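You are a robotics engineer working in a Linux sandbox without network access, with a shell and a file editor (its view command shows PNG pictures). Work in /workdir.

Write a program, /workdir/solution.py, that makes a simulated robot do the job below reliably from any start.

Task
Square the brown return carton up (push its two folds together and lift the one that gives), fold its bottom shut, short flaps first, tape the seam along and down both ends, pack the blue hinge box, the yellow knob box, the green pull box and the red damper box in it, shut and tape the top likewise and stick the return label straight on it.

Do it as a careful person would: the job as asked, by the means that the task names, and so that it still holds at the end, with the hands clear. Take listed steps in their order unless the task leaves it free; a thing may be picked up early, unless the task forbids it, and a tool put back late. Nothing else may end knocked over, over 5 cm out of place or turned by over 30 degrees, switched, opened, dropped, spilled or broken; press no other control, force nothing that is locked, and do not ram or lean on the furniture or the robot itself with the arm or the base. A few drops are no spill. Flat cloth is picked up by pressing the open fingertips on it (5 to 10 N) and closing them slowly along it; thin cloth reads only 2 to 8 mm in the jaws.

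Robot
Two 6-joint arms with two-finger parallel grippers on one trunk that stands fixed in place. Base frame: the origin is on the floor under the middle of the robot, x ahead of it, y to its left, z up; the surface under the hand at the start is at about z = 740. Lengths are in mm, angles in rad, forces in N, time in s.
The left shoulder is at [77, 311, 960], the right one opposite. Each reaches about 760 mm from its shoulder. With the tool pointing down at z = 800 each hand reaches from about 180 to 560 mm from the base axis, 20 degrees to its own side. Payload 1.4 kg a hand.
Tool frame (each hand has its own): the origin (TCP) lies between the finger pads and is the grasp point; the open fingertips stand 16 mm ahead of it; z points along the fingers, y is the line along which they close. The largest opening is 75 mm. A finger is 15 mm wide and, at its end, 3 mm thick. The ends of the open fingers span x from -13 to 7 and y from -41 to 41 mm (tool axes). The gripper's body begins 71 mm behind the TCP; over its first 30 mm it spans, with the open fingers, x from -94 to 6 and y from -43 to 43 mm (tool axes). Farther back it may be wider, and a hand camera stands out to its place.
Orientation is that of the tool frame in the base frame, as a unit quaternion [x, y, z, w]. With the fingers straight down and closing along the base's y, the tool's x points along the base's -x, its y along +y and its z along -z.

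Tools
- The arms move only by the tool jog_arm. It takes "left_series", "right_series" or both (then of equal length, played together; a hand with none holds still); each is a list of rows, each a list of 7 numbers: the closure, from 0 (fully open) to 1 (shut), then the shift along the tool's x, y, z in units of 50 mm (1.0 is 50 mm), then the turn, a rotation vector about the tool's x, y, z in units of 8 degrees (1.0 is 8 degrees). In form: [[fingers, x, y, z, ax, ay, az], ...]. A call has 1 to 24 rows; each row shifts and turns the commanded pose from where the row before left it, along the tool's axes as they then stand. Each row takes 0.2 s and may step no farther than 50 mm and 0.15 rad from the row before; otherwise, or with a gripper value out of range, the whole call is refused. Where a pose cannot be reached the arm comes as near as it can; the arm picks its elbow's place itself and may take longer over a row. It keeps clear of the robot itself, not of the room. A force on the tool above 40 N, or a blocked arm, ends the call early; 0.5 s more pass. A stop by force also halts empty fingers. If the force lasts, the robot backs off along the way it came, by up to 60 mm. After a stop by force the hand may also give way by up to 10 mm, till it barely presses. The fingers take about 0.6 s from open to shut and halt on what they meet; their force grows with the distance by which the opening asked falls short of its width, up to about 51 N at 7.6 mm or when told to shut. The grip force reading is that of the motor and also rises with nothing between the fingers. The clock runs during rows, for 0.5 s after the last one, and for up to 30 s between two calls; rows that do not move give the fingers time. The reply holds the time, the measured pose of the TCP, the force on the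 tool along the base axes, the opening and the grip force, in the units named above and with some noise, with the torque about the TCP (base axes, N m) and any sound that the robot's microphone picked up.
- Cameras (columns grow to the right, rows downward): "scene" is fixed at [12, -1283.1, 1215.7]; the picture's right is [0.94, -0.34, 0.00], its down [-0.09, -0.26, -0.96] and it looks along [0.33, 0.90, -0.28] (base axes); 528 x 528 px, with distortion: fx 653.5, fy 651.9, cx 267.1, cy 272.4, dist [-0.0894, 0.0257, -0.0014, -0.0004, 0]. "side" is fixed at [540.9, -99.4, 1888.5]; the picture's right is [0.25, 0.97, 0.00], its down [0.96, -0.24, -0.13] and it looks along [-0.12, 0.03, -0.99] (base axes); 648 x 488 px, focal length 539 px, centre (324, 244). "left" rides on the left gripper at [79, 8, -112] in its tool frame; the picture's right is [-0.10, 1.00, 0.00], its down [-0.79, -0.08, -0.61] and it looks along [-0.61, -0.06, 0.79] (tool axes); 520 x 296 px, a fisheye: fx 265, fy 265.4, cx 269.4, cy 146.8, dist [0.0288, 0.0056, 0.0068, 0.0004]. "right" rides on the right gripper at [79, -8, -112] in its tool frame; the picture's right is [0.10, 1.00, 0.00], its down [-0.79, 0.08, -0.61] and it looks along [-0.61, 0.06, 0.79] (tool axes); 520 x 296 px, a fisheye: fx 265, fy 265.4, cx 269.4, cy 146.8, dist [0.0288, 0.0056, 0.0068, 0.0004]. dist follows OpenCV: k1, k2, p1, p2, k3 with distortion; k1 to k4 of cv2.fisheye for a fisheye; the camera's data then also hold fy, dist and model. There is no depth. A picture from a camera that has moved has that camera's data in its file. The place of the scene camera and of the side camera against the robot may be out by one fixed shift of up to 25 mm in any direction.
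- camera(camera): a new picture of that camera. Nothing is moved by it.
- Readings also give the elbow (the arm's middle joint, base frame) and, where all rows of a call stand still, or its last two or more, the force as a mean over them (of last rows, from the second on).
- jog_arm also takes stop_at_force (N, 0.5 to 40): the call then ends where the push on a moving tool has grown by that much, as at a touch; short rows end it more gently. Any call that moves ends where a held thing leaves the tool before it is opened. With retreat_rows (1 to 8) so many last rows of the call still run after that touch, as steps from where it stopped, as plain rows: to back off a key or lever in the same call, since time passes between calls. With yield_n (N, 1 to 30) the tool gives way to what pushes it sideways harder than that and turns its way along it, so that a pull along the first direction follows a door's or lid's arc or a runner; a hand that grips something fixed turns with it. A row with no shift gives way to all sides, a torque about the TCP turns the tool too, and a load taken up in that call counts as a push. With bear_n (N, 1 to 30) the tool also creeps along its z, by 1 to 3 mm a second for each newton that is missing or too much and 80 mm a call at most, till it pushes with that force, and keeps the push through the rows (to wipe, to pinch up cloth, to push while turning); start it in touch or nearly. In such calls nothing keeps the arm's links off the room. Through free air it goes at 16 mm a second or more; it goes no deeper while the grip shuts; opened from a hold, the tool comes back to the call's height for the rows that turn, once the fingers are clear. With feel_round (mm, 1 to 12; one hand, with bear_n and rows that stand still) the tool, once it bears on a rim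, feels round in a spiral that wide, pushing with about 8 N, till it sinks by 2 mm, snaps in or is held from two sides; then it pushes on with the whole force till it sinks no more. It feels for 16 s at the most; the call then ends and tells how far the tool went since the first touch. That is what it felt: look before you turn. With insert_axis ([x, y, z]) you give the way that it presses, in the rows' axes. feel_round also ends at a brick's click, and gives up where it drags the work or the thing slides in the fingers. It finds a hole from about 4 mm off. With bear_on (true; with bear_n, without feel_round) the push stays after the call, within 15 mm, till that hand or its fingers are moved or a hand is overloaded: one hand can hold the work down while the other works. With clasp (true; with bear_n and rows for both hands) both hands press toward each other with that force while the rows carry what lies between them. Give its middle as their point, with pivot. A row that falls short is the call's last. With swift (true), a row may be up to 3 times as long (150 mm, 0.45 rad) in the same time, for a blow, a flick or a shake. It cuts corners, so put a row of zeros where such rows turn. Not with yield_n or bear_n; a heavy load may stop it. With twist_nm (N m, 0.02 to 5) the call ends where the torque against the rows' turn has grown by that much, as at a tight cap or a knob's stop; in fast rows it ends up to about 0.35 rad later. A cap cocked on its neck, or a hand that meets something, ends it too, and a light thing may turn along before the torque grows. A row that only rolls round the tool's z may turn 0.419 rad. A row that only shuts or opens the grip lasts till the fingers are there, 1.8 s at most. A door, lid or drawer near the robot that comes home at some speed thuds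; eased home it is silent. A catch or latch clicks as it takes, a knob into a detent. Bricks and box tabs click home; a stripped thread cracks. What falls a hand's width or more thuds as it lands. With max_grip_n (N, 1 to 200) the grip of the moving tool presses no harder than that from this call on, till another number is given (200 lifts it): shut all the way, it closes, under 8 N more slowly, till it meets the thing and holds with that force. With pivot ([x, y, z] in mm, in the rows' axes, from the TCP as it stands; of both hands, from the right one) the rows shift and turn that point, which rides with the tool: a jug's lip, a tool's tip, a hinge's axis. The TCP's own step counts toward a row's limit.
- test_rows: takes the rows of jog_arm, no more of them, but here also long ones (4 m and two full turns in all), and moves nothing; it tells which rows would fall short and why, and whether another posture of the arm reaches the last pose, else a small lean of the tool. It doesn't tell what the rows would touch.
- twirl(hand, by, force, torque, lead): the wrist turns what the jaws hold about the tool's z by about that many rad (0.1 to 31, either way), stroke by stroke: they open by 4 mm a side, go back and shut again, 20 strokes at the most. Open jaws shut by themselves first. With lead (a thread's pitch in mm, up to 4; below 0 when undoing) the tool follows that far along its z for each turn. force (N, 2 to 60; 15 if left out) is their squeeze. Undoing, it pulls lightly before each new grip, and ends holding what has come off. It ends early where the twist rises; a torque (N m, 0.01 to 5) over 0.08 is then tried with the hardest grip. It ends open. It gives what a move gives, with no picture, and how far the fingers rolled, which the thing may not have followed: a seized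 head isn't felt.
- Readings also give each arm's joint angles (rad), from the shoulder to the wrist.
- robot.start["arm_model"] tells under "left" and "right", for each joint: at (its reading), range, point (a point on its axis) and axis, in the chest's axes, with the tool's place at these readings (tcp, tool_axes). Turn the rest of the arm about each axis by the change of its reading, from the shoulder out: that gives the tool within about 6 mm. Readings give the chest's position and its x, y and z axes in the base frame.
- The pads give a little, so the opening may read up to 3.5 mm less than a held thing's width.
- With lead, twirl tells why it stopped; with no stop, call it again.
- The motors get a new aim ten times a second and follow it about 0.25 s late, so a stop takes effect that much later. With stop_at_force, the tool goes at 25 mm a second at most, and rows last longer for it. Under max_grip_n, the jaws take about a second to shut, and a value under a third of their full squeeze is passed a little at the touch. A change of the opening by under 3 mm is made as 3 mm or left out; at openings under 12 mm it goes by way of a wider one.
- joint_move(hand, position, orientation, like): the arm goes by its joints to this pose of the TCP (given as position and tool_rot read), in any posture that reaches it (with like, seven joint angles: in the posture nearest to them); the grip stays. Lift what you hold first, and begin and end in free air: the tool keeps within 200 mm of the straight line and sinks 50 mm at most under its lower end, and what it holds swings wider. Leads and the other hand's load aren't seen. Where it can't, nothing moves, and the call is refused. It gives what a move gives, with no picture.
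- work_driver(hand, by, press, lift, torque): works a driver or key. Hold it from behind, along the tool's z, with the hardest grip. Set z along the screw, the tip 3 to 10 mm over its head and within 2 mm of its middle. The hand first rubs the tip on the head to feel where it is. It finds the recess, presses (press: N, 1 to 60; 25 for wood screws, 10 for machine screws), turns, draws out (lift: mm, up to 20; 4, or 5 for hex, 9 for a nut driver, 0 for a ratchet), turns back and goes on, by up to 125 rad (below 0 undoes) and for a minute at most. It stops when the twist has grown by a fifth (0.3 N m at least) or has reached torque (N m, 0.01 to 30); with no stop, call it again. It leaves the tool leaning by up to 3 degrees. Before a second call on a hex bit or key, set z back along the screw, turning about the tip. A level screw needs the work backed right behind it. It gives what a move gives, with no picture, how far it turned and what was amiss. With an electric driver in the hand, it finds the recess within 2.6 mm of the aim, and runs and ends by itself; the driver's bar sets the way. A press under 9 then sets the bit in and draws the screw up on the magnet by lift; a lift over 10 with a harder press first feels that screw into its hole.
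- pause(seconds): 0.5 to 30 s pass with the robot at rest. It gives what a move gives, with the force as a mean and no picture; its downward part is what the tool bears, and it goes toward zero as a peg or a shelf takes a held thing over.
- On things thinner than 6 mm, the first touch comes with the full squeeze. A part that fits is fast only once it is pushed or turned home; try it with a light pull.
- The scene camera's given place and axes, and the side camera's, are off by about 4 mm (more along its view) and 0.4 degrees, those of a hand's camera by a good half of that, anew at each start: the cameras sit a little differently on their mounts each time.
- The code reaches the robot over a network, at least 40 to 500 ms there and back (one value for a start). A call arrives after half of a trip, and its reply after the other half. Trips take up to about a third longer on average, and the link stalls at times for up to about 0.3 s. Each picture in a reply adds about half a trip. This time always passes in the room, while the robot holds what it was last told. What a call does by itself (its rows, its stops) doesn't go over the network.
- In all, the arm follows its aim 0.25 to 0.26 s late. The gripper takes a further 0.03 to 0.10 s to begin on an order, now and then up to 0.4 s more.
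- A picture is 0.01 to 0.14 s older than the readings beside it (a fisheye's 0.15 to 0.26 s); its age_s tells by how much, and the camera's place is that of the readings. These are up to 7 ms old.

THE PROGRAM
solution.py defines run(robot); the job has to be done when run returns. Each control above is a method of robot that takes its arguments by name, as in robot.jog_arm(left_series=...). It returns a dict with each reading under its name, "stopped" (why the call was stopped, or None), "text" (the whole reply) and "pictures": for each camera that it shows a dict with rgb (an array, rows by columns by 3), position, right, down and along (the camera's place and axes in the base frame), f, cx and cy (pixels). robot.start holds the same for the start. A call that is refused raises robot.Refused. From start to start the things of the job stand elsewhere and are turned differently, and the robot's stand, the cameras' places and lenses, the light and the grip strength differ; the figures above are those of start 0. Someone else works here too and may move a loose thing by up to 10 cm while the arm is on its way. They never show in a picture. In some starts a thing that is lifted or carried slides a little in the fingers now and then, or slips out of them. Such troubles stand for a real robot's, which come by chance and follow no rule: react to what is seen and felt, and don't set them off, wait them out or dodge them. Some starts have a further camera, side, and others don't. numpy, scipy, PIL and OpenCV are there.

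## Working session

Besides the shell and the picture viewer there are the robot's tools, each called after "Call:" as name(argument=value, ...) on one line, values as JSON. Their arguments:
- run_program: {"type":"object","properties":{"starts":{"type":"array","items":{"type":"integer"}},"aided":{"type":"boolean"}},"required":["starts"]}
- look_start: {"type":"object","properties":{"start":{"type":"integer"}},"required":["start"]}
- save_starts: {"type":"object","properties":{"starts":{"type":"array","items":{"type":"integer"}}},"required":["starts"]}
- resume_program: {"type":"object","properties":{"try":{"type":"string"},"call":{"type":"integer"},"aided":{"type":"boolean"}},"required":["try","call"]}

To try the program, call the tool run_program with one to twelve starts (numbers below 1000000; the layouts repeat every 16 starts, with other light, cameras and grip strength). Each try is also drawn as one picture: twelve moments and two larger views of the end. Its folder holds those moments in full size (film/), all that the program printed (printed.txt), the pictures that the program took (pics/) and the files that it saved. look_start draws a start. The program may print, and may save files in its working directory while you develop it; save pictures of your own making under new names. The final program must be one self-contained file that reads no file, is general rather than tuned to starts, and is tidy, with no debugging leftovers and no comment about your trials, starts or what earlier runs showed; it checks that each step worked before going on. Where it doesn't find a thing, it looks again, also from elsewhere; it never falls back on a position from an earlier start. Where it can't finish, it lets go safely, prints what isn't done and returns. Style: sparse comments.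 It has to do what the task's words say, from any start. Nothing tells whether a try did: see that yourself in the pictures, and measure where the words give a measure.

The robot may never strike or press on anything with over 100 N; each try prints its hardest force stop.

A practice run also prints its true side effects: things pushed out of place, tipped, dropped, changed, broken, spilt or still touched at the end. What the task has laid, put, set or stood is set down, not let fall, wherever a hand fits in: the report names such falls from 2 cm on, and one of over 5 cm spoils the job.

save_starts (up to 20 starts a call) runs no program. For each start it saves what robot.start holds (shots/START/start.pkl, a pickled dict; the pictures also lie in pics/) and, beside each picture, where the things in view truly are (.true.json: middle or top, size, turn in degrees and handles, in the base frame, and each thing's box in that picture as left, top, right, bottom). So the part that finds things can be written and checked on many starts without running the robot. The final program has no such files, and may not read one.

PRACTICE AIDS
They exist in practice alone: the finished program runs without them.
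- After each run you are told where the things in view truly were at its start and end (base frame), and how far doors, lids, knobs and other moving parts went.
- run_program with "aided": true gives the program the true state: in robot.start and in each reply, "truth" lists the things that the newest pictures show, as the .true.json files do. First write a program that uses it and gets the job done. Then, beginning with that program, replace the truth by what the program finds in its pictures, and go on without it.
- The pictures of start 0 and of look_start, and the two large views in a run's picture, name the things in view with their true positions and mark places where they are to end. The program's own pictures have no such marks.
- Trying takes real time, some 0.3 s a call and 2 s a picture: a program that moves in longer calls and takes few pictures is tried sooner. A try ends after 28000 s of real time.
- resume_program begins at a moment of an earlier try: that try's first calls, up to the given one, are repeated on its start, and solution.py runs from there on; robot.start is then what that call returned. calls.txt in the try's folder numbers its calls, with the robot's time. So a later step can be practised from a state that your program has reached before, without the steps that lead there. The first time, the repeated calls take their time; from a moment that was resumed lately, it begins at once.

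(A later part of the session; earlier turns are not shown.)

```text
truly, at the start (base frame, mm): blue hinge box middle [374.0, 375.0, 759.0], turned 23.0 degrees; brown return carton inside top [445.0, 210.0, 818.0], turned -90.0 degrees; yellow knob box middle [459.0, 564.0, 759.0], turned 80.0 degrees; green pull box middle [540.0, 372.0, 755.0], turned -173.0 degrees; red damper box middle [612.0, 566.0, 754.0], turned 46.0 degrees; return label middle [575.0, -305.0, 815.0], turned -90.0 degrees; brown return carton back bottom flap middle [401.0, 60.0, 751.0], turned to 0.0 degrees (shut 90.0, open 0.0); brown return carton right bottom flap middle [405.0, 25.0, 744.0], turned to -0.0 degrees (shut 90.0, open 0.0); brown return carton right wall middle [490.0, 25.0, 744.0], turned to 2.0 degrees (shut 90.0, open 0.0); brown return carton back wall middle [490.0, 60.0, 751.0], turned to 178.0 degrees (shut 90.0, open 0.0); brown return carton front bottom flap middle [401.0, 210.0, 742.0], turned to 0.0 degrees (shut 90.0, open 0.0); brown return carton left bottom flap middle [405.0, 245.0, 748.0], turned to 0.0 degrees (shut 90.0, open 0.0); red tape gun middle [524.0, -156.0, 769.0], turned 10.0 degrees; brown return carton back top flap middle [579.0, 60.0, 751.0], turned to 0.0 degrees (shut 90.0, open 0.0); brown return carton left wall middle [490.0, 245.0, 748.0], turned to 2.0 degrees (shut 90.0, open 0.0); brown return carton front top flap middle [579.0, 210.0, 742.0], turned to 0.0 degrees (shut 90.0, open 0.0)
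truly, at the end (base frame, mm): blue hinge box middle [474.0, 95.0, 765.0], turned -90.0 degrees; brown return carton inside top [440.0, 81.0, 748.0], turned -90.0 degrees; yellow knob box middle [488.0, 91.0, 803.0], turned -89.0 degrees; green pull box middle [406.0, 95.0, 762.0], turned 90.0 degrees; red damper box middle [407.0, 100.0, 791.0], turned -90.0 degrees; return label middle [404.0, 81.0, 845.0], turned -2.0 degrees; brown return carton left wall middle [440.0, 193.0, 792.0], turned to 90.0 degrees (shut 90.0, open 0.0); brown return carton left top flap middle [439.0, 155.0, 839.0], turned to 89.9 degrees (shut 90.0, open 0.0); label feeder middle [601.0, -305.0, 777.0], turned -90.0 degrees; brown return carton left bottom flap middle [439.0, 155.0, 745.0], turned to 89.7 degrees (shut 90.0, open 0.0); brown return carton back top flap middle [401.0, 82.0, 843.0], turned to 90.2 degrees (shut 90.0, open 0.0); brown return carton back wall middle [363.0, 82.0, 792.0], turned to 90.0 degrees (shut 90.0, open 0.0)
truly, parts that move: brown return carton back bottom flap turns from 90 (shut) to 0 (open) degrees: 0 at the start, -7.9 to 90.6 on the way, 90 at the end; brown return carton right bottom flap turns from 90 (shut) to 0 (open) degrees: -0 at the start, -0 to 154.2 on the way, 89.7 at the end; brown return carton right wall turns from 90 (shut) to 0 (open) degrees: 2 at the start, 2 to 135 on the way, 90 at the end; brown return carton back wall turns from 90 (shut) to 0 (open) degrees: 178 at the start, 45 to 178 on the way, 90 at the end; brown return carton front bottom flap turns from 90 (shut) to 0 (open) degrees: 0 at the start, -1 to 90.8 on the way, 90 at the end; brown return carton left bottom flap turns from 90 (shut) to 0 (open) degrees: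 0 at the start, 0 to 154.4 on the way, 89.7 at the end; brown return carton back top flap turns from 90 (shut) to 0 (open) degrees: 0 at the start, -1.1 to 90.5 on the way, 90.2 at the end; brown return carton left wall turns from 90 (shut) to 0 (open) degrees: 2 at the start, 2 to 135 on the way, 90 at the end

start 132: the program ran to its end; ended at 2319 s after 1334 calls; force stops 0; side effects: none; picture: runs/136_start132/film.png
truly, at the start (base frame, mm): brown return carton middle [378.0, 206.0, 742.0], turned -94.0 degrees; blue hinge box middle [480.0, 389.0, 759.0], turned -168.0 degrees; brown return carton inside top [334.0, 209.0, 818.0], turned -94.0 degrees; yellow knob box middle [427.0, 554.0, 759.0], turned 103.0 degrees; green pull box middle [358.0, 419.0, 755.0], turned -71.0 degrees; red damper box middle [560.0, 535.0, 754.0], turned -128.0 degrees; return label middle [431.0, -327.0, 815.0], turned -81.0 degrees; brown return carton back bottom flap middle [280.0, 62.0, 751.0], turned to 0.0 degrees (shut 90.0, open 0.0); brown return carton right bottom flap middle [281.0, 27.0, 744.0], turned to -0.0 degrees (shut 90.0, open 0.0); brown return carton back wall middle [369.0, 56.0, 751.0], turned to 178.0 degrees (shut 90.0, open 0.0); brown return carton right wall middle [366.0, 21.0, 744.0], turned to 2.0 degrees (shut 90.0, open 0.0); brown return carton front bottom flap middle [290.0, 212.0, 742.0], turned to 0.0 degrees (shut 90.0, open 0.0); brown return carton back top flap middle [457.0, 51.0, 751.0], turned to 0.0 degrees (shut 90.0, open 0.0); brown return carton right top flap middle [451.0, 16.0, 744.0], turned to -0.0 degrees (shut 90.0, open 0.0); brown return carton left bottom flap middle [296.0, 247.0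, 748.0], turned to 0.0 degrees (shut 90.0, open 0.0); brown return carton left wall middle [381.0, 241.0, 748.0], turned to 2.0 degrees (shut 90.0, open 0.0)
truly, at the end (base frame, mm): blue hinge box middle [477.0, 130.0, 766.0], turned 88.0 degrees; brown return carton inside top [439.0, 116.0, 748.0], turned -91.0 degrees; yellow knob box middle [486.0, 132.0, 804.0], turned -92.0 degrees; green pull box middle [408.0, 134.0, 762.0], turned 90.0 degrees; red damper box middle [409.0, 133.0, 791.0], turned 89.0 degrees; return label middle [403.0, 118.0, 845.0], turned -1.0 degrees; label feeder middle [456.0, -323.0, 777.0], turned -81.0 degrees; brown return carton left wall middle [441.0, 230.0, 792.0], turned to 91.8 degrees (shut 90.0, open 0.0); brown return carton left top flap middle [439.0, 192.0, 839.0], turned to 89.9 degrees (shut 90.0, open 0.0); brown return carton back top flap middle [400.0, 121.0, 843.0], turned to 90.2 degrees (shut 90.0, open 0.0); brown return carton left bottom flap middle [439.0, 192.0, 745.0], turned to 89.7 degrees (shut 90.0, open 0.0); brown return carton back wall middle [362.0, 122.0, 792.0], turned to 88.2 degrees (shut 90.0, open 0.0); brown return carton front top flap middle [478.0, 115.0, 843.0], turned to 90.2 degrees (shut 90.0, open 0.0); brown return carton back bottom flap middle [400.0, 121.0, 742.0], turned to 90.0 degrees (shut 90.0, open 0.0)
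truly, parts that move: brown return carton back bottom flap turns from 90 (shut) to 0 (open) degrees: 0 at the start, -10.1 to 90.5 on the way, 90 at the end; brown return carton right bottom flap turns from 90 (shut) to 0 (open) degrees: -0 at the start, -0.1 to 154.5 on the way, 89.7 at the end; brown return carton back wall turns from 90 (shut) to 0 (open) degrees: 178 at the start, 45.5 to 178 on the way, 88.2 at the end; brown return carton right wall turns from 90 (shut) to 0 (open) degrees: 2 at the start, 2 to 134.5 on the way, 91.8 at the end; brown return carton front bottom flap turns from 90 (shut) to 0 (open) degrees: 0 at the start, -1 to 90.5 on the way, 90 at the end; brown return carton back top flap turns from 90 (shut) to 0 (open) degrees: 0 at the start, -1.1 to 90.3 on the way, 90.2 at the end; brown return carton right top flap turns from 90 (shut) to 0 (open) degrees: -0 at the start, -0.2 to 154 on the way, 93.5 at the end; brown return carton left bottom flap turns from 90 (shut) to 0 (open) degrees: 0 at the start, 0 to 154.4 on the way, 89.7 at the end

start 133: the program ran to its end; ended at 2118 s after 1244 calls; force stops 0; side effects: none; picture: runs/136_start133/film.png
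truly, at the start (base frame, mm): brown return carton middle [468.0, 136.0, 742.0], turned -88.0 degrees; blue hinge box middle [472.0, 442.0, 759.0], turned 97.0 degrees; brown return carton inside top [423.0, 134.0, 818.0], turned -88.0 degrees; yellow knob box middle [338.0, 335.0, 759.0], turned 26.0 degrees; green pull box middle [653.0, 244.0, 755.0], turned 67.0 degrees; red damper box middle [328.0, 497.0, 754.0], turned -33.0 degrees; return label middle [412.0, -404.0, 815.0], turned -74.0 degrees; brown return carton back bottom flap middle [384.0, -17.0, 751.0], turned to 0.0 degrees (shut 90.0, open 0.0); brown return carton left bottom flap middle [382.0, 168.0, 748.0], turned to 0.0 degrees (shut 90.0, open 0.0); brown return carton front bottom flap middle [379.0, 133.0, 742.0], turned to 0.0 degrees (shut 90.0, open 0.0); brown return carton left wall middle [467.0, 171.0, 748.0], turned to 2.0 degrees (shut 90.0, open 0.0); brown return carton back wall middle [473.0, -14.0, 751.0], turned to 178.0 degrees (shut 90.0, open 0.0); brown return carton left top flap middle [552.0, 174.0, 748.0], turned to 0.0 degrees (shut 90.0, open 0.0); brown return carton back top flap middle [562.0, -11.0, 751.0], turned to 0.0 degrees (shut 90.0, open 0.0); brown return carton front top flap middle [557.0, 139.0, 742.0], turned to 0.0 degrees (shut 90.0, open 0.0); red tape gun middle [519.0, -200.0, 769.0], turned 5.0 degrees
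truly, at the end (base frame, mm): brown return carton middle [502.0, 22.0, 792.0], turned -90.0 degrees; blue hinge box middle [464.0, 37.0, 766.0], turned -92.0 degrees; brown return carton inside top [425.0, 22.0, 748.0], turned -90.0 degrees; yellow knob box middle [471.0, 39.0, 804.0], turned -93.0 degrees; green pull box middle [392.0, 39.0, 762.0], turned 90.0 degrees; red damper box middle [395.0, 39.0, 791.0], turned 90.0 degrees; return label middle [392.0, 25.0, 845.0], turned 0.0 degrees; label feeder middle [437.0, -397.0, 777.0], turned -74.0 degrees; brown return carton left wall middle [425.0, 135.0, 792.0], turned to 90.3 degrees (shut 90.0, open 0.0); brown return carton left top flap middle [425.0, 96.0, 839.0], turned to 89.9 degrees (shut 90.0, open 0.0); red tape gun middle [516.0, -198.0, 769.0], turned 5.0 degrees; brown return carton right wall middle [425.0, -89.0, 792.0], turned to 90.3 degrees (shut 90.0, open 0.0)
truly, parts that move: brown return carton back bottom flap turns from 90 (shut) to 0 (open) degrees: 0 at the start, -10.5 to 90.6 on the way, 90 at the end; brown return carton left bottom flap turns from 90 (shut) to 0 (open) degrees: 0 at the start, 0 to 154.1 on the way, 89.7 at the end; brown return carton front bottom flap turns from 90 (shut) to 0 (open) degrees: 0 at the start, -0.9 to 90.7 on the way, 90 at the end; brown return carton left wall turns from 90 (shut) to 0 (open) degrees: 2 at the start, 2 to 135 on the way, 90.3 at the end; brown return carton back wall turns from 90 (shut) to 0 (open) degrees: 178 at the start, 45 to 178 on the way, 89.7 at the end; brown return carton left top flap turns from 90 (shut) to 0 (open) degrees: 0 at the start, -4.4 to 101 on the way, 89.9 at the end; brown return carton back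 top flap turns from 90 (shut) to 0 (open) degrees: 0 at the start, -0.6 to 90.4 on the way, 90.2 at the end; brown return carton front top flap turns from 90 (shut) to 0 (open) degrees: 0 at the start, -9.3 to 90.4 on the way, 90.2 at the end

start 134: the program ran to its end; ended at 2306 s after 1348 calls; force stops 0; side effects: none; picture: runs/136_start134/film.png
truly, at the start (base frame, mm): brown return carton middle [421.0, 267.0, 742.0], turned -86.0 degrees; blue hinge box middle [695.0, 253.0, 759.0], turned -84.0 degrees; brown return carton inside top [377.0, 264.0, 818.0], turned -86.0 degrees; yellow knob box middle [387.0, 462.0, 759.0], turned 8.0 degrees; green pull box middle [488.0, 476.0, 755.0], turned 85.0 degrees; red damper box middle [632.0, 503.0, 754.0], turned 7.0 degrees; return label middle [472.0, -346.0, 815.0], turned -71.0 degrees; brown return carton back bottom flap middle [344.0, 111.0, 751.0], turned to 0.0 degrees (shut 90.0, open 0.0); brown return carton right bottom flap middle [350.0, 76.0, 744.0], turned to -0.0 degrees (shut 90.0, open 0.0); brown return carton back wall middle [432.0, 118.0, 751.0], turned to 178.0 degrees (shut 90.0, open 0.0); brown return carton right wall middle [435.0, 82.0, 744.0], turned to 2.0 degrees (shut 90.0, open 0.0); brown return carton front bottom flap middle [333.0, 261.0, 742.0], turned to 0.0 degrees (shut 90.0, open 0.0); brown return carton left bottom flap middle [334.0, 296.0, 748.0], turned to 0.0 degrees (shut 90.0, open 0.0); brown return carton right top flap middle [520.0, 89.0, 744.0], turned to -0.0 degrees (shut 90.0, open 0.0); brown return carton back top flap middle [521.0, 124.0, 751.0], turned to 0.0 degrees (shut 90.0, open 0.0); brown return carton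 left wall middle [419.0, 302.0, 748.0], turned to 2.0 degrees (shut 90.0, open 0.0)
truly, at the end (base frame, mm): brown return carton middle [509.0, 120.0, 792.0], turned -90.0 degrees; blue hinge box middle [469.0, 133.0, 765.0], turned 90.0 degrees; brown return carton inside top [432.0, 120.0, 748.0], turned -90.0 degrees; yellow knob box middle [476.0, 131.0, 803.0], turned -91.0 degrees; green pull box middle [398.0, 136.0, 762.0], turned -89.0 degrees; red damper box middle [403.0, 134.0, 791.0], turned -90.0 degrees; return label middle [396.0, 121.0, 845.0], turned -2.0 degrees; label feeder middle [496.0, -337.0, 777.0], turned -71.0 degrees; brown return carton left wall middle [432.0, 232.0, 792.0], turned to 90.4 degrees (shut 90.0, open 0.0); brown return carton left top flap middle [432.0, 194.0, 839.0], turned to 89.9 degrees (shut 90.0, open 0.0); brown return carton back top flap middle [394.0, 121.0, 843.0], turned to 90.2 degrees (shut 90.0, open 0.0); brown return carton left bottom flap middle [432.0, 194.0, 745.0], turned to 89.7 degrees (shut 90.0, open 0.0); brown return carton back wall middle [355.0, 121.0, 792.0], turned to 89.6 degrees (shut 90.0, open 0.0); brown return carton front top flap middle [471.0, 120.0, 843.0], turned to 90.2 degrees (shut 90.0, open 0.0); brown return carton back bottom flap middle [394.0, 121.0, 742.0], turned to 90.0 degrees (shut 90.0, open 0.0)
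truly, parts that move: brown return carton back bottom flap turns from 90 (shut) to 0 (open) degrees: 0 at the start, -9 to 90.6 on the way, 90 at the end; brown return carton right bottom flap turns from 90 (shut) to 0 (open) degrees: -0 at the start, -0.1 to 153.3 on the way, 89.7 at the end; brown return carton back wall turns from 90 (shut) to 0 (open) degrees: 178 at the start, 45.6 to 178 on the way, 89.6 at the end; brown return carton right wall turns from 90 (shut) to 0 (open) degrees: 2 at the start, 2 to 134.4 on the way, 90.4 at the end; brown return carton front bottom flap turns from 90 (shut) to 0 (open) degrees: 0 at the start, -0.7 to 90.7 on the way, 90 at the end; brown return carton left bottom flap turns from 90 (shut) to 0 (open) degrees: 0 at the start, 0 to 154.6 on the way, 89.7 at the end; brown return carton right top flap turns from 90 (shut) to 0 (open) degrees: -0 at the start, -0 to 154.6 on the way, 93.9 at the end; brown return carton back top flap turns from 90 (shut) to 0 (open) degrees: 0 at the start, -0.7 to 90.4 on the way, 90.2 at the end

start 135: the program ran to its end; ended at 2242 s after 1311 calls; force stops 0; side effects: none; picture: runs/136_start135/film.png
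truly, at the start (base frame, mm): brown return carton middle [379.0, 83.0, 742.0], turned -79.0 degrees; blue hinge box middle [249.0, 327.0, 759.0], turned -96.0 degrees; brown return carton inside top [335.0, 74.0, 818.0], turned -79.0 degrees; yellow knob box middle [352.0, 354.0, 759.0], turned -150.0 degrees; green pull box middle [617.0, 332.0, 755.0], turned 133.0 degrees; red damper box middle [488.0, 337.0, 754.0], turned -85.0 degrees; return label middle [504.0, -416.0, 815.0], turned -109.0 degrees; brown return carton back bottom flap middle [320.0, -81.0, 751.0], turned to 0.0 degrees (shut 90.0, open 0.0); brown return carton front bottom flap middle [291.0, 66.0, 742.0], turned to 0.0 degrees (shut 90.0, open 0.0); brown return carton right bottom flap middle [331.0, -115.0, 744.0], turned to -0.0 degrees (shut 90.0, open 0.0); brown return carton left bottom flap middle [288.0, 101.0, 748.0], turned to 0.0 degrees (shut 90.0, open 0.0); brown return carton back wall middle [408.0, -64.0, 751.0], turned to 178.0 degrees (shut 90.0, open 0.0); brown return carton right wall middle [414.0, -99.0, 744.0], turned to 2.0 degrees (shut 90.0, open 0.0); brown return carton left wall middle [372.0, 117.0, 748.0], turned to 2.0 degrees (shut 90.0, open 0.0); brown return carton left top flap middle [455.0, 134.0, 748.0], turned to 0.0 degrees (shut 90.0, open 0.0); brown return carton back top flap middle [495.0, -47.0, 751.0], turned to 0.0 degrees (shut 90.0, open 0.0)
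truly, at the end (base frame, mm): brown return carton middle [519.0, -18.0, 792.0], turned -90.0 degrees; blue hinge box middle [475.0, -8.0, 766.0], turned 89.0 degrees; brown return carton inside top [442.0, -17.0, 748.0], turned -90.0 degrees; yellow knob box middle [487.0, -7.0, 804.0], turned 88.0 degrees; green pull box middle [410.0, -4.0, 762.0], turned 90.0 degrees; red damper box middle [413.0, -5.0, 791.0], turned 89.0 degrees; return label middle [407.0, -20.0, 845.0], turned -3.0 degrees; label feeder middle [528.0, -425.0, 777.0], turned -109.0 degrees; red tape gun middle [503.0, -260.0, 769.0], turned 5.0 degrees; brown return carton right wall middle [441.0, -132.0, 792.0], turned to 87.5 degrees (shut 90.0, open 0.0); brown return carton right top flap middle [440.0, -94.0, 837.0], turned to 93.4 degrees (shut 90.0, open 0.0); brown return carton left wall middle [443.0, 92.0, 792.0], turned to 87.5 degrees (shut 90.0, open 0.0)
truly, parts that move: brown return carton back bottom flap turns from 90 (shut) to 0 (open) degrees: 0 at the start, -11.2 to 90.4 on the way, 90 at the end; brown return carton front bottom flap turns from 90 (shut) to 0 (open) degrees: 0 at the start, -0.9 to 90.5 on the way, 90 at the end; brown return carton right bottom flap turns from 90 (shut) to 0 (open) degrees: -0 at the start, -0 to 154.2 on the way, 89.7 at the end; brown return carton left bottom flap turns from 90 (shut) to 0 (open) degrees: 0 at the start, 0 to 154.6 on the way, 89.7 at the end; brown return carton back wall turns from 90 (shut) to 0 (open) degrees: 178 at the start, 45 to 178 on the way, 92.5 at the end; brown return carton right wall turns from 90 (shut) to 0 (open) degrees: 2 at the start, 2 to 135 on the way, 87.5 at the end; brown return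 carton left wall turns from 90 (shut) to 0 (open) degrees: 2 at the start, 2 to 135 on the way, 87.5 at the end; brown return carton left top flap turns from 90 (shut) to 0 (open) degrees: 0 at the start, -6.8 to 101.1 on the way, 89.9 at the end

start 136: the program ran to its end; ended at 2327 s after 1350 calls; force stops 0; side effects: none; picture: runs/136_start136/film.png
truly, at the start (base frame, mm): brown return carton middle [334.0, 90.0, 742.0], turned -95.0 degrees; blue hinge box middle [233.0, 290.0, 759.0], turned 31.0 degrees; brown return carton inside top [289.0, 93.0, 818.0], turned -95.0 degrees; yellow knob box middle [366.0, 355.0, 759.0], turned 124.0 degrees; green pull box middle [541.0, 288.0, 755.0], turned 21.0 degrees; red damper box middle [639.0, 393.0, 754.0], turned -53.0 degrees; return label middle [466.0, -446.0, 815.0], turned -100.0 degrees; brown return carton back bottom flap middle [233.0, -52.0, 751.0], turned to 0.0 degrees (shut 90.0, open 0.0); brown return carton back wall middle [321.0, -60.0, 751.0], turned to 178.0 degrees (shut 90.0, open 0.0); brown return carton front bottom flap middle [245.0, 97.0, 742.0], turned to 0.0 degrees (shut 90.0, open 0.0); brown return carton back top flap middle [410.0, -67.0, 751.0], turned to 0.0 degrees (shut 90.0, open 0.0); brown return carton left bottom flap middle [252.0, 132.0, 748.0], turned to 0.0 degrees (shut 90.0, open 0.0); brown return carton left wall middle [337.0, 125.0, 748.0], turned to 2.0 degrees (shut 90.0, open 0.0); brown return carton front top flap middle [422.0, 82.0, 742.0], turned to 0.0 degrees (shut 90.0, open 0.0); brown return carton left top flap middle [421.0, 117.0, 748.0], turned to 0.0 degrees (shut 90.0, open 0.0); red tape gun middle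 [411.0, -288.0, 769.0], turned -2.0 degrees
truly, at the end (base frame, mm): brown return carton middle [503.0, -25.0, 792.0], turned -90.0 degrees; blue hinge box middle [461.0, -12.0, 766.0], turned -91.0 degrees; brown return carton inside top [426.0, -24.0, 748.0], turned -90.0 degrees; yellow knob box middle [473.0, -9.0, 804.0], turned -91.0 degrees; green pull box middle [395.0, -17.0, 762.0], turned -89.0 degrees; red damper box middle [394.0, -10.0, 791.0], turned -90.0 degrees; return label middle [393.0, -23.0, 845.0], turned -2.0 degrees; label feeder middle [492.0, -450.0, 777.0], turned -100.0 degrees; red tape gun middle [409.0, -285.0, 769.0], turned -2.0 degrees; brown return carton right wall middle [425.0, -134.0, 792.0], turned to 91.8 degrees (shut 90.0, open 0.0); brown return carton right top flap middle [427.0, -96.0, 837.0], turned to 93.7 degrees (shut 90.0, open 0.0); brown return carton left wall middle [427.0, 90.0, 792.0], turned to 91.8 degrees (shut 90.0, open 0.0)
truly, parts that move: brown return carton back bottom flap turns from 90 (shut) to 0 (open) degrees: 0 at the start, -10 to 90.5 on the way, 90 at the end; brown return carton back wall turns from 90 (shut) to 0 (open) degrees: 178 at the start, 45 to 178 on the way, 88.2 at the end; brown return carton front bottom flap turns from 90 (shut) to 0 (open) degrees: 0 at the start, -1.1 to 90.5 on the way, 90 at the end; brown return carton back top flap turns from 90 (shut) to 0 (open) degrees: 0 at the start, -1 to 90.4 on the way, 90.2 at the end; brown return carton left bottom flap turns from 90 (shut) to 0 (open) degrees: 0 at the start, 0 to 154.2 on the way, 89.7 at the end; brown return carton left wall turns from 90 (shut) to 0 (open) degrees: 2 at the start, 2 to 135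 on the way, 91.8 at the end; brown return carton front top flap turns from 90 (shut) to 0 (open) degrees: 0 at the start, -10.3 to 90.4 on the way, 90.2 at the end; brown return carton left top flap turns from 90 (shut) to 0 (open) degrees: 0 at the start, -1.9 to 101 on the way, 89.9 at the end
```

```bash
cd /workdir && cp final_135.py solution.py; for d in runs/136_*; do echo "== $d $(grep CHECKPOINT $d/log.txt | tail -1)"; grep -E "TROUBLE|MISS|AGAIN|Traceback|held thing|blocked|force|thud" $d/log.txt | cut -c1-170; done
```

```text
== runs/136_start125 [1301 2063s] CHECKPOINT rest
== runs/136_start126 [1356 2221s] CHECKPOINT rest
[955 1583s] TROUBLE the near flap jams ['<lambda>', 'fold_long', 'crease_long']
[980 1626s] AGAIN the near flap jams
== runs/136_start127 [1347 2371s] CHECKPOINT rest
[1036 1852s] stopped in row 6 (right hand): the force on the tool passed its limit at 40 N (the readings are from after the stop); the commanded pose is now the measured 
[1037 1852s] TROUBLE stopped in row 6 (right hand): the force on the tool passed its limit at 40 N (the readings are from after the stop); the commanded pose is now the m
[1064 1897s] AGAIN stopped in row 6 (right hand): the force on the tool passed its limit at 40 N (the readings are from after the stop); the commanded pose is now the mea
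== runs/136_start128 [1397 2674s] CHECKPOINT rest
[469 966s] stopped in row 7 (right hand): the held thing left the tool; the commanded pose is now the measured one
[469 966s] MISS stopped in row 7 (right hand): the held thing left the tool; the commanded pose is now the measured one
== runs/136_start129 [1383 2658s] CHECKPOINT rest
== runs/136_start130 [1329 2137s] CHECKPOINT rest
== runs/136_start131 [1337 2229s] CHECKPOINT rest
== runs/136_start132 [1334 2319s] CHECKPOINT rest
[136 221s] stopped in row 8 (right hand): the held thing left the tool; the commanded pose is now the measured one heard: thud
[137 221s] MISS stopped in row 8 (right hand): the held thing left the tool; the commanded pose is now the measured one
== runs/136_start133 [1244 2118s] CHECKPOINT rest
== runs/136_start134 [1348 2306s] CHECKPOINT rest
== runs/136_start135 [1311 2242s] CHECKPOINT rest
== runs/136_start136 [1350 2326s] CHECKPOINT rest
```

```bash
cd /workdir && cmp solution.py final_135.py && echo same && wc solution.py && python3 -m py_compile solution.py && echo compiles && grep -n "open(\|truth\|pickle\|imwrite\|\.save(" solution.py | head; grep -c "#" solution.py; ls
```

```text
same
  2243  13888 113402 solution.py
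compiles
20
__pycache__
aid.py
cal.py
cal2.py
cal3.py
cal4.py
crop.py
dev.py
dry.py
ed.py
endsheet.py
exp_flip2.py
exp_long.py
exp_over.py
exp_square.py
exp_stand.py
exp_tape1.py
exp_tape2.py
final.py
final_114.py
final_122.py
final_135.py
flaplib.py
fliplib.py
fr.py
gunlib.py
la
lastpics.py
lay.py
lb
lg
lib.py
lib0.py
ll
mk.py
mk_final.py
mm
mock.py
ov.py
pics
prog.py
rangepics.py
runs
sheet.py
shots
sol_aid.py
solution.py
src
src_087
src_103
src_104
src_107
src_113
src_114
src_122
src_133
src_135
start0
stub_probe.py
sv.py
t.py
t10.py
t11.py
t12.py
t13.py
t14.py
t15.py
t16.py
t17.py
t18.py
t19.py
t2.py
t20.py
t21.py
t22.py
t23.py
t24.py
t25.py
t26.py
t27.py
t28.py
t29.py
t3.py
t30.py
t31.py
t32.py
t33.py
t34.py
t35.py
t36.py
t37.py
t38.py
t39.py
t4.py
t40.py
t41.py
t42.py
t43.py
t44.py
t45.py
t46.py
t47.py
t48.py
t49.py
t5.py
t50.py
t51.py
t6.py
t7.py
t8.py
t9.py
tr.py
v
```

```bash
cd /workdir && ./lg 136_start127 short2 taped2 | tail -80; echo ------; ./lg 136_start126 short2 long2 | tail -50
```

```text
== 136_start127
925 off [2.7 5.7 3. ]
933 astride l [493 -6 840] miss [-1 1 -4] [0 1 0] F [1 -1 2] o 26
933 astride r [337 -40 896] miss [8 -6 7] [0 -2 -1] F [-3 -1 0] o 0
934 carton [513 -69 792] yaw -82 tilt 90 | bb 90 bt 6 fb 90 lb 90 lt 90 lw 91 rb 90 rt 94 rw 91
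953 near l [496 -2 836] miss [-4 -2 0] [-1 1 -1] F [-2 2 4] o 26
953 near r [420 -70 849] miss [-3 -2 -1] [0 0 0] F [1 1 6] o 0
954 carton [518 -69 792] yaw -79 tilt 90 | bb 90 bt 90 fb 90 lb 90 lt 94 lw 91 rb 90 rt 94 rw 91
959 carton [514 -64 792] yaw -80 tilt 90 | bb 90 bt 90 fb 90 ft 68 lb 90 lt 90 lw 91 rb 90 rt 94 rw 91
961 rolled l [473 10 881] miss [-1 -5 3] [0 -1 -1] F [0 0 0] o 23
962 carton [514 -64 792] yaw -80 tilt 90 | bb 90 bt 90 fb 90 ft 34 lb 90 lt 90 lw 91 rb 90 rt 94 rw 91
965 far l [443 -25 845] miss [2 -7 3] [-1 -1 -1] F [-1 3 13] o 0
965 far r [426 -61 846] miss [-9 -11 2] [-2 2 -1] F [0 -1 16] o 0
966 carton [514 -64 792] yaw -80 tilt 90 | bb 90 bt 90 fb 90 ft 90 lb 90 lt 90 lw 91 rb 90 rt 94 rw 91
970 carton [514 -64 792] yaw -80 tilt 90 | bb 90 bt 52 fb 90 ft 53 lb 90 lt 88 lw 91 rb 90 rt 94 rw 91
990 shell [438 -77 10 0 56 92 53 96] err [-1 0 0 0 3 4 1 2] q70
991 CHECKPOINT long2
991 tape spot [443 -85 740] 6.000000000000001 12 -7
991 off [-4.6 8.2 4.3]
999 shifted l [430 28 828] miss [1 0 -6] [0 0 1] F [-2 9 3] o 0
999 shifted r [460 -188 811] miss [-5 -10 11] [-1 0 -1] F [4 -9 -1] o 0
1020 shell [443 -83 6 -1 57 95 56 97] err [-1 -1 0 -1 4 7 4 3] q68
1020 off [0.3 1.8 0.5]
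1032 found gun [341 -395 -79] err [-4 0 0] q85
1035 found gun hover [342 -392 -79] err [-3 2 0] q82
1036 stopped in row 6 (right hand): the force on the tool passed its limit at 40 N (the readings are from after the stop); the commanded pose is now t
1036 at r [-1 20 140 22 86 -104] p [323 -335 759] told [341 -333 762] sent [328 -342 762] F [0 1 3] o 60
1037 carton [520 -74 792] yaw -84 tilt 90 | bb 90 bt 52 fb 90 ft 53 lb 90 lt 88 lw 91 rb 90 rt 94 rw 91
1037 TROUBLE stopped in row 6 (right hand): the force on the tool passed its limit at 40 N (the readings are from after the stop); the commanded pose 
1064 shell [443 -82 6 0 57 92 55 94] err [-1 0 0 1 4 5 3 0] q78
1064 AGAIN stopped in row 6 (right hand): the force on the tool passed its limit at 40 N (the readings are from after the stop); the commanded pose is
1064 tape spot [443 -85 740] 6.000000000000001 12 17
1064 off [-0. 3.2 -0. ]
1076 found gun [342 -394 -79] err [-3 0 0] q80
1080 found gun hover [342 -394 -79] err [-3 1 0] q82
1082 gun r [313 -343 762] miss [1 0 0] [0 0 0] F [0 1 4] o 22
1089 hub 9338 0.02
1092 flattened l [430 -64 839] miss [11 -8 9] [-3 -2 0] F [-2 3 21] o 37
1093 carton [520 -74 792] yaw -84 tilt 90 | bb 90 bt 90 fb 90 ft 90 lb 90 lt 90 lw 91 rb 90 rt 94 rw 91 | red tape gun [463 -303 1081] -85.9 89
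1100 roller [-1 -129 -58] [-128 -58 80 -90 0] [1.2 0.1 -0. ] [0. 0. 0.]
1101 heard: rip, rip, rip
1101 stroke 20 [-3 -91 8]
1102 carton [520 -74 792] yaw -84 tilt 90 | bb 90 bt 90 fb 90 ft 90 lb 90 lt 90 lw 91 rb 90 rt 94 rw 91
1104 roller [-4 -91 6] [-90 12 78 0 9] [1.9 -0. 0. ] [0. 0. 0.]
1105 heard: rip
1107 roller [-3 -72 6] [-70 12 70 0 12] [2.4 0.6 0. ] [0. 0. 0.]
1110 heard: rip
1111 heard: rip
1113 heard: rip
1115 heard: rip
1117 heard: rip
1119 heard: rip
1122 heard: rip
1124 heard: rip
1126 heard: rip
1128 heard: rip
1138 roller [0 130 0] [130 0 15 90 0] [0.3 -0.4 -1. ] [0. 0. 0.]
1143 roller [-1 131 -21] [130 -20 0 90 0] [0.6 -0.4 -0.6] [0. 0. 0.]
1143 hold [18. 10. 0.] [44 -35 -83]
1149 hold l [455 -67 842] miss [4 -3 6] [-1 -1 0] F [-1 2 11] o 0
1150 carton [520 -74 792] yaw -84 tilt 90 | bb 90 bt 90 fb 90 ft 90 lb 90 lt 90 lw 91 rb 90 rt 94 rw 91 | red tape gun [415 182 884] -84.9 91
1153 heard: rip
1155 heard: rip
1157 heard: rip
1160 heard: rip
1161 heard: snap, rip
1164 roller [3 130 -62] [126 -58 0 90 0] [1.2 -0.3 -0.6] [4.7 -3.9 0. ]
1164 hold l [456 -69 842] miss [3 -1 6] [-1 -1 0] F [-6 6 11] o 0
1165 carton [520 -74 792] yaw -83 tilt 90 | bb 90 bt 90 fb 90 ft 90 lb 90 lt 90 lw 91 rb 90 rt 94 rw 91 | red tape gun [414 183 839] -82.9 91
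1169 heard: snap
1196 shell [443 -82 6 0 96 96 90 96] err [-1 1 -1 1 6 6 0 2] q70
1196 tape [100 100 100]
------
== 136_start126
925 off [0.9 -2.9 0.7]
933 astride l [498 -18 842] miss [-4 2 -6] [1 1 0] F [2 0 2] o 26
933 astride r [344 -58 902] miss [2 7 1] [0 0 0] F [-1 0 0] o 0
934 carton [508 -79 792] yaw -85 tilt 90 | bb 90 fb 90 lb 90 lt 87 lw 89 rb 90 rt 94 rw 89
953 near l [500 -14 837] miss [-6 -2 -1] [-1 1 -1] F [0 3 6] o 26
953 near r [428 -71 859] miss [-12 -9 -11] [-2 4 -1] F [3 4 7] o 0
954 carton [510 -80 792] yaw -85 tilt 90 | bb 90 bt 34 fb 90 lb 90 lt 92 lw 89 rb 90 rt 94 rw 89
955 TROUBLE the near flap jams ['<lambda>', 'fold_long', 'crease_long']
980 shell [414 -90 1 0 1 63 10 98] err [3 0 0 -1 2 3 3 4] q77
980 AGAIN the near flap jams
980 off [-19.6 -3.5 -3.5]
988 shifted l [425 23 828] miss [-2 5 -6] [1 0 0] F [-2 7 2] o 0
988 shifted r [442 -198 824] miss [1 0 -2] [-1 1 0] F [0 -7 2] o 0
1009 shell [437 -85 5 2 2 64 8 97] err [3 2 0 1 3 4 1 4] q82
1009 off [4.4 -0.1 0.1]
1017 astride l [502 -16 840] miss [-4 3 -7] [1 1 0] F [-1 2 4] o 26
1017 astride r [348 -54 903] miss [1 6 -1] [0 0 0] F [-2 0 0] o 0
1018 carton [511 -79 792] yaw -85 tilt 90 | bb 90 bt 19 fb 90 ft 2 lb 90 lt 89 lw 89 rb 90 rt 94 rw 89
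1037 near l [506 -12 835] miss [-8 -1 -3] [-1 2 -1] F [0 3 9] o 26
1037 near r [422 -76 850] miss [-2 0 -2] [-1 1 0] F [1 -1 6] o 0
1038 carton [509 -80 792] yaw -85 tilt 90 | bb 90 bt 90 fb 90 ft -2 lb 90 lt 94 lw 89 rb 90 rt 94 rw 89
1043 carton [507 -76 792] yaw -84 tilt 90 | bb 90 bt 90 fb 90 ft 68 lb 90 lt 90 lw 89 rb 90 rt 94 rw 89
1045 rolled l [477 -4 882] miss [2 1 2] [0 -1 -1] F [-1 -1 -2] o 23
1046 carton [507 -76 792] yaw -84 tilt 90 | bb 90 bt 90 fb 90 ft 33 lb 90 lt 90 lw 89 rb 90 rt 94 rw 89
1049 far l [446 -37 845] miss [4 -2 3] [-2 -1 0] F [0 2 12] o 0
1049 far r [422 -79 847] miss [-3 3 1] [-1 2 0] F [0 -1 14] o 0
1050 carton [507 -76 792] yaw -84 tilt 90 | bb 90 bt 90 fb 90 ft 90 lb 90 lt 90 lw 89 rb 90 rt 94 rw 89
1054 carton [507 -76 792] yaw -84 tilt 90 | bb 90 bt 53 fb 90 ft 52 lb 90 lt 88 lw 89 rb 90 rt 94 rw 89
1074 shell [433 -85 6 2 55 92 57 94] err [2 1 0 1 3 4 4 0] q74
```

```bash
cd /workdir && ls runs | tail -14; ls runs/136_start127 | head; ls runs/136_start127/pics | awk -F_ '$1>=1028 && $1<=1040' | head -30; sed -n 1028,1040p runs/136_start127/calls.txt | cut -c1-400; grep -n "def take_gun" -A75 src/i_tape.py | head -150
```

```text
135_start123
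135_start124
136_start125
136_start126
136_start127
136_start128
136_start129
136_start130
136_start131
136_start132
136_start133
136_start134
136_start135
136_start136
calls.txt
ck_blue.pkl
ck_cleared.pkl
ck_freed.pkl
ck_green.pkl
ck_gun.pkl
ck_label.pkl
ck_long.pkl
ck_long2.pkl
ck_open.pkl
1028_scene.json
1028_scene.png
1032_left.json
1032_left.png
1035_left.json
1035_left.png
1038_left.json
1038_left.png
1028 1840.4 s pause
1029 1840.7 s camera
1030 1842.7 s jog_arm
1031 1844.0 s pause
1032 1844.2 s camera
1033 1848.4 s jog_arm
1034 1849.7 s pause
1035 1849.9 s camera
1036 1852.2 s jog_arm
1037 1852.4 s camera
1038 1853.4 s joint_move
1039 1854.4 s jog_arm
1040 1856.3 s jog_arm
77:    def take_gun(self, grip):
78-        """Lifts the gun; one that has come to lie awkwardly is first laid as it should."""
79-        for _ in range(3):
80-            gun = self.find('gun', self.right)
81-            if np.linalg.det(gun.R) < 0:
82-                self.overturn_gun(gun)
83-            elif self.gun_ease(grip, gun) > -12:
84-                return self.lift_gun(grip, gun)
85-            else:
86-                other = choose([GunGrip(-66, lean, to_nose) for lean in range(0, 51, 10) for to_nose in (False, True)],
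87-                               lambda other: self.gun_ease(other, gun, self.gun_park), 12, -12, 'to take the gun')
88-                self.lift_gun(other, gun)
89-                self.lay_gun(other, self.gun_park)
90-        raise Trouble('the gun does not come to lie as it should')
91-
92-    def hub(self):
93-        """Where the right camera sees the red hub of the held gun."""
94-        tone = self.look(self.right).tone[:100]
95-        return tone[..., 1] - tone[..., 2] > .4
96-
97-    def lay_gun(self, grip, gun):
98-        right = self.right
99-        aim = grip.on(gun)
100-        self.travel(right, aim.by(90 * Z), pace=.7)
101-        self.go(right, aim.by(12 * Z), step=20)
102-        self.go(right, aim.by(-2 * Z), step=4)
103-        right.hold()
104-        self.go(right, aim)
105-        self.grip(right, .2)
106-        self.go(right, aim.by(80 * Z), step=25)
107-        self.enter('gun', gun)
108-
109-    def move_gun(self, gun):
110-        def work():
111-            self.take_gun(self.carry_grip)
112-            self.lay_gun(self.carry_grip, gun)
113-        self.handle(self.right, 'gun', work)
114-
115-    def gun_room(self, gun, keep=()):
116-        """How freely the gun would lie there."""
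117-        balls = gun(GUN_BALLS[:, :3])
118-        return min(min((distance(balls, b) - GUN_BALLS[:, 3]).min() for b in [*self.blocks('gun'), *keep]),
119-                   (self.inside_table(balls) + (30, 20, 10, 0, -10, -40, 0, 30, 60, 60)).min())
120-
121-    def park_gun(self):
122-        """Lays the gun down turned, clear of the work, so that it can be taken with the camera toward its nose."""
123-        right = self.right
124-        self.gun_home = self.gun_home or self.places['gun']
125-        self.carry_grip = grip = choose([GunGrip(-66, lean, False) for lean in (10, 20, 30)],
126-                                        lambda g: self.gun_ease(g, self.gun_home), 12, -10, 'to take the gun')
127-        self.tape_spot = choose(TAPE_SPOTS, lambda spot: distance(spot(0, -END - 20, 60), self.room['feeder'][0]), 45, 0, 'to tape')
128-        keep = [self.tape_spot.block((-105, -135, 0), (150, 260, 200))]
129-
130-        def rate(gun):
131-            room = self.gun_room(gun, keep)
132-            aims = [g.on(gun).by(z * Z) for g in (grip, TAPING) for z in (0, 90)]
133-            return room - 100 if room < 0 else min(room, self.ease(right, aims, .2, ['gun', 'table']))
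134-
135-        spots = sorted(product(range(200, 560, 10), range(-640, -200, 20), (*range(-140, -20, 10), *range(40, 130, 10))),
136-                       key=lambda s: norm(vec(*s) - (330, -400, -80)))
137-        self.gun_park = choose((place(x, y, GUN_HEIGHT, yaw) for x, y, yaw in spots), rate, 18, 2, 'to lay the gun aside')
138-        self.note('park', self.gun_park.p, self.gun_park.yaw)
139-        self.move_gun(self.gun_park)
140-
141-    def roll(self, top, *rows, hold=None):
142-        """Rolls through rows of y, z, steepness, facing and force; the left hand may hold against it. Tells where it ends."""
143-        paths = {self.right: [TAPING.rolling(top, *row) for row in ramp(*rows, step=(9, 7, 3, 30, 2.5))]}
144-        if hold:
145-            paths[self.left] = [hold.push(hold.force - .5 * aim.force) for aim in paths[self.right]]
146-        self.follow(paths, free=True)
147-        self.note('roller', I(top.local(self.right.pose(TAPING.roller))), I(rows[-1]), self.right.pull, self.left.pull)
148-        return top.local(self.right.pose(TAPING.roller))
149-
150-    def stand_for_tape(self, height):
151-        """At the left end the right arm is at full stretch and close to the trunk, so the carton's place matters."""
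152-        def rate(spot, yaws=(-1.5, 1.5)):
```

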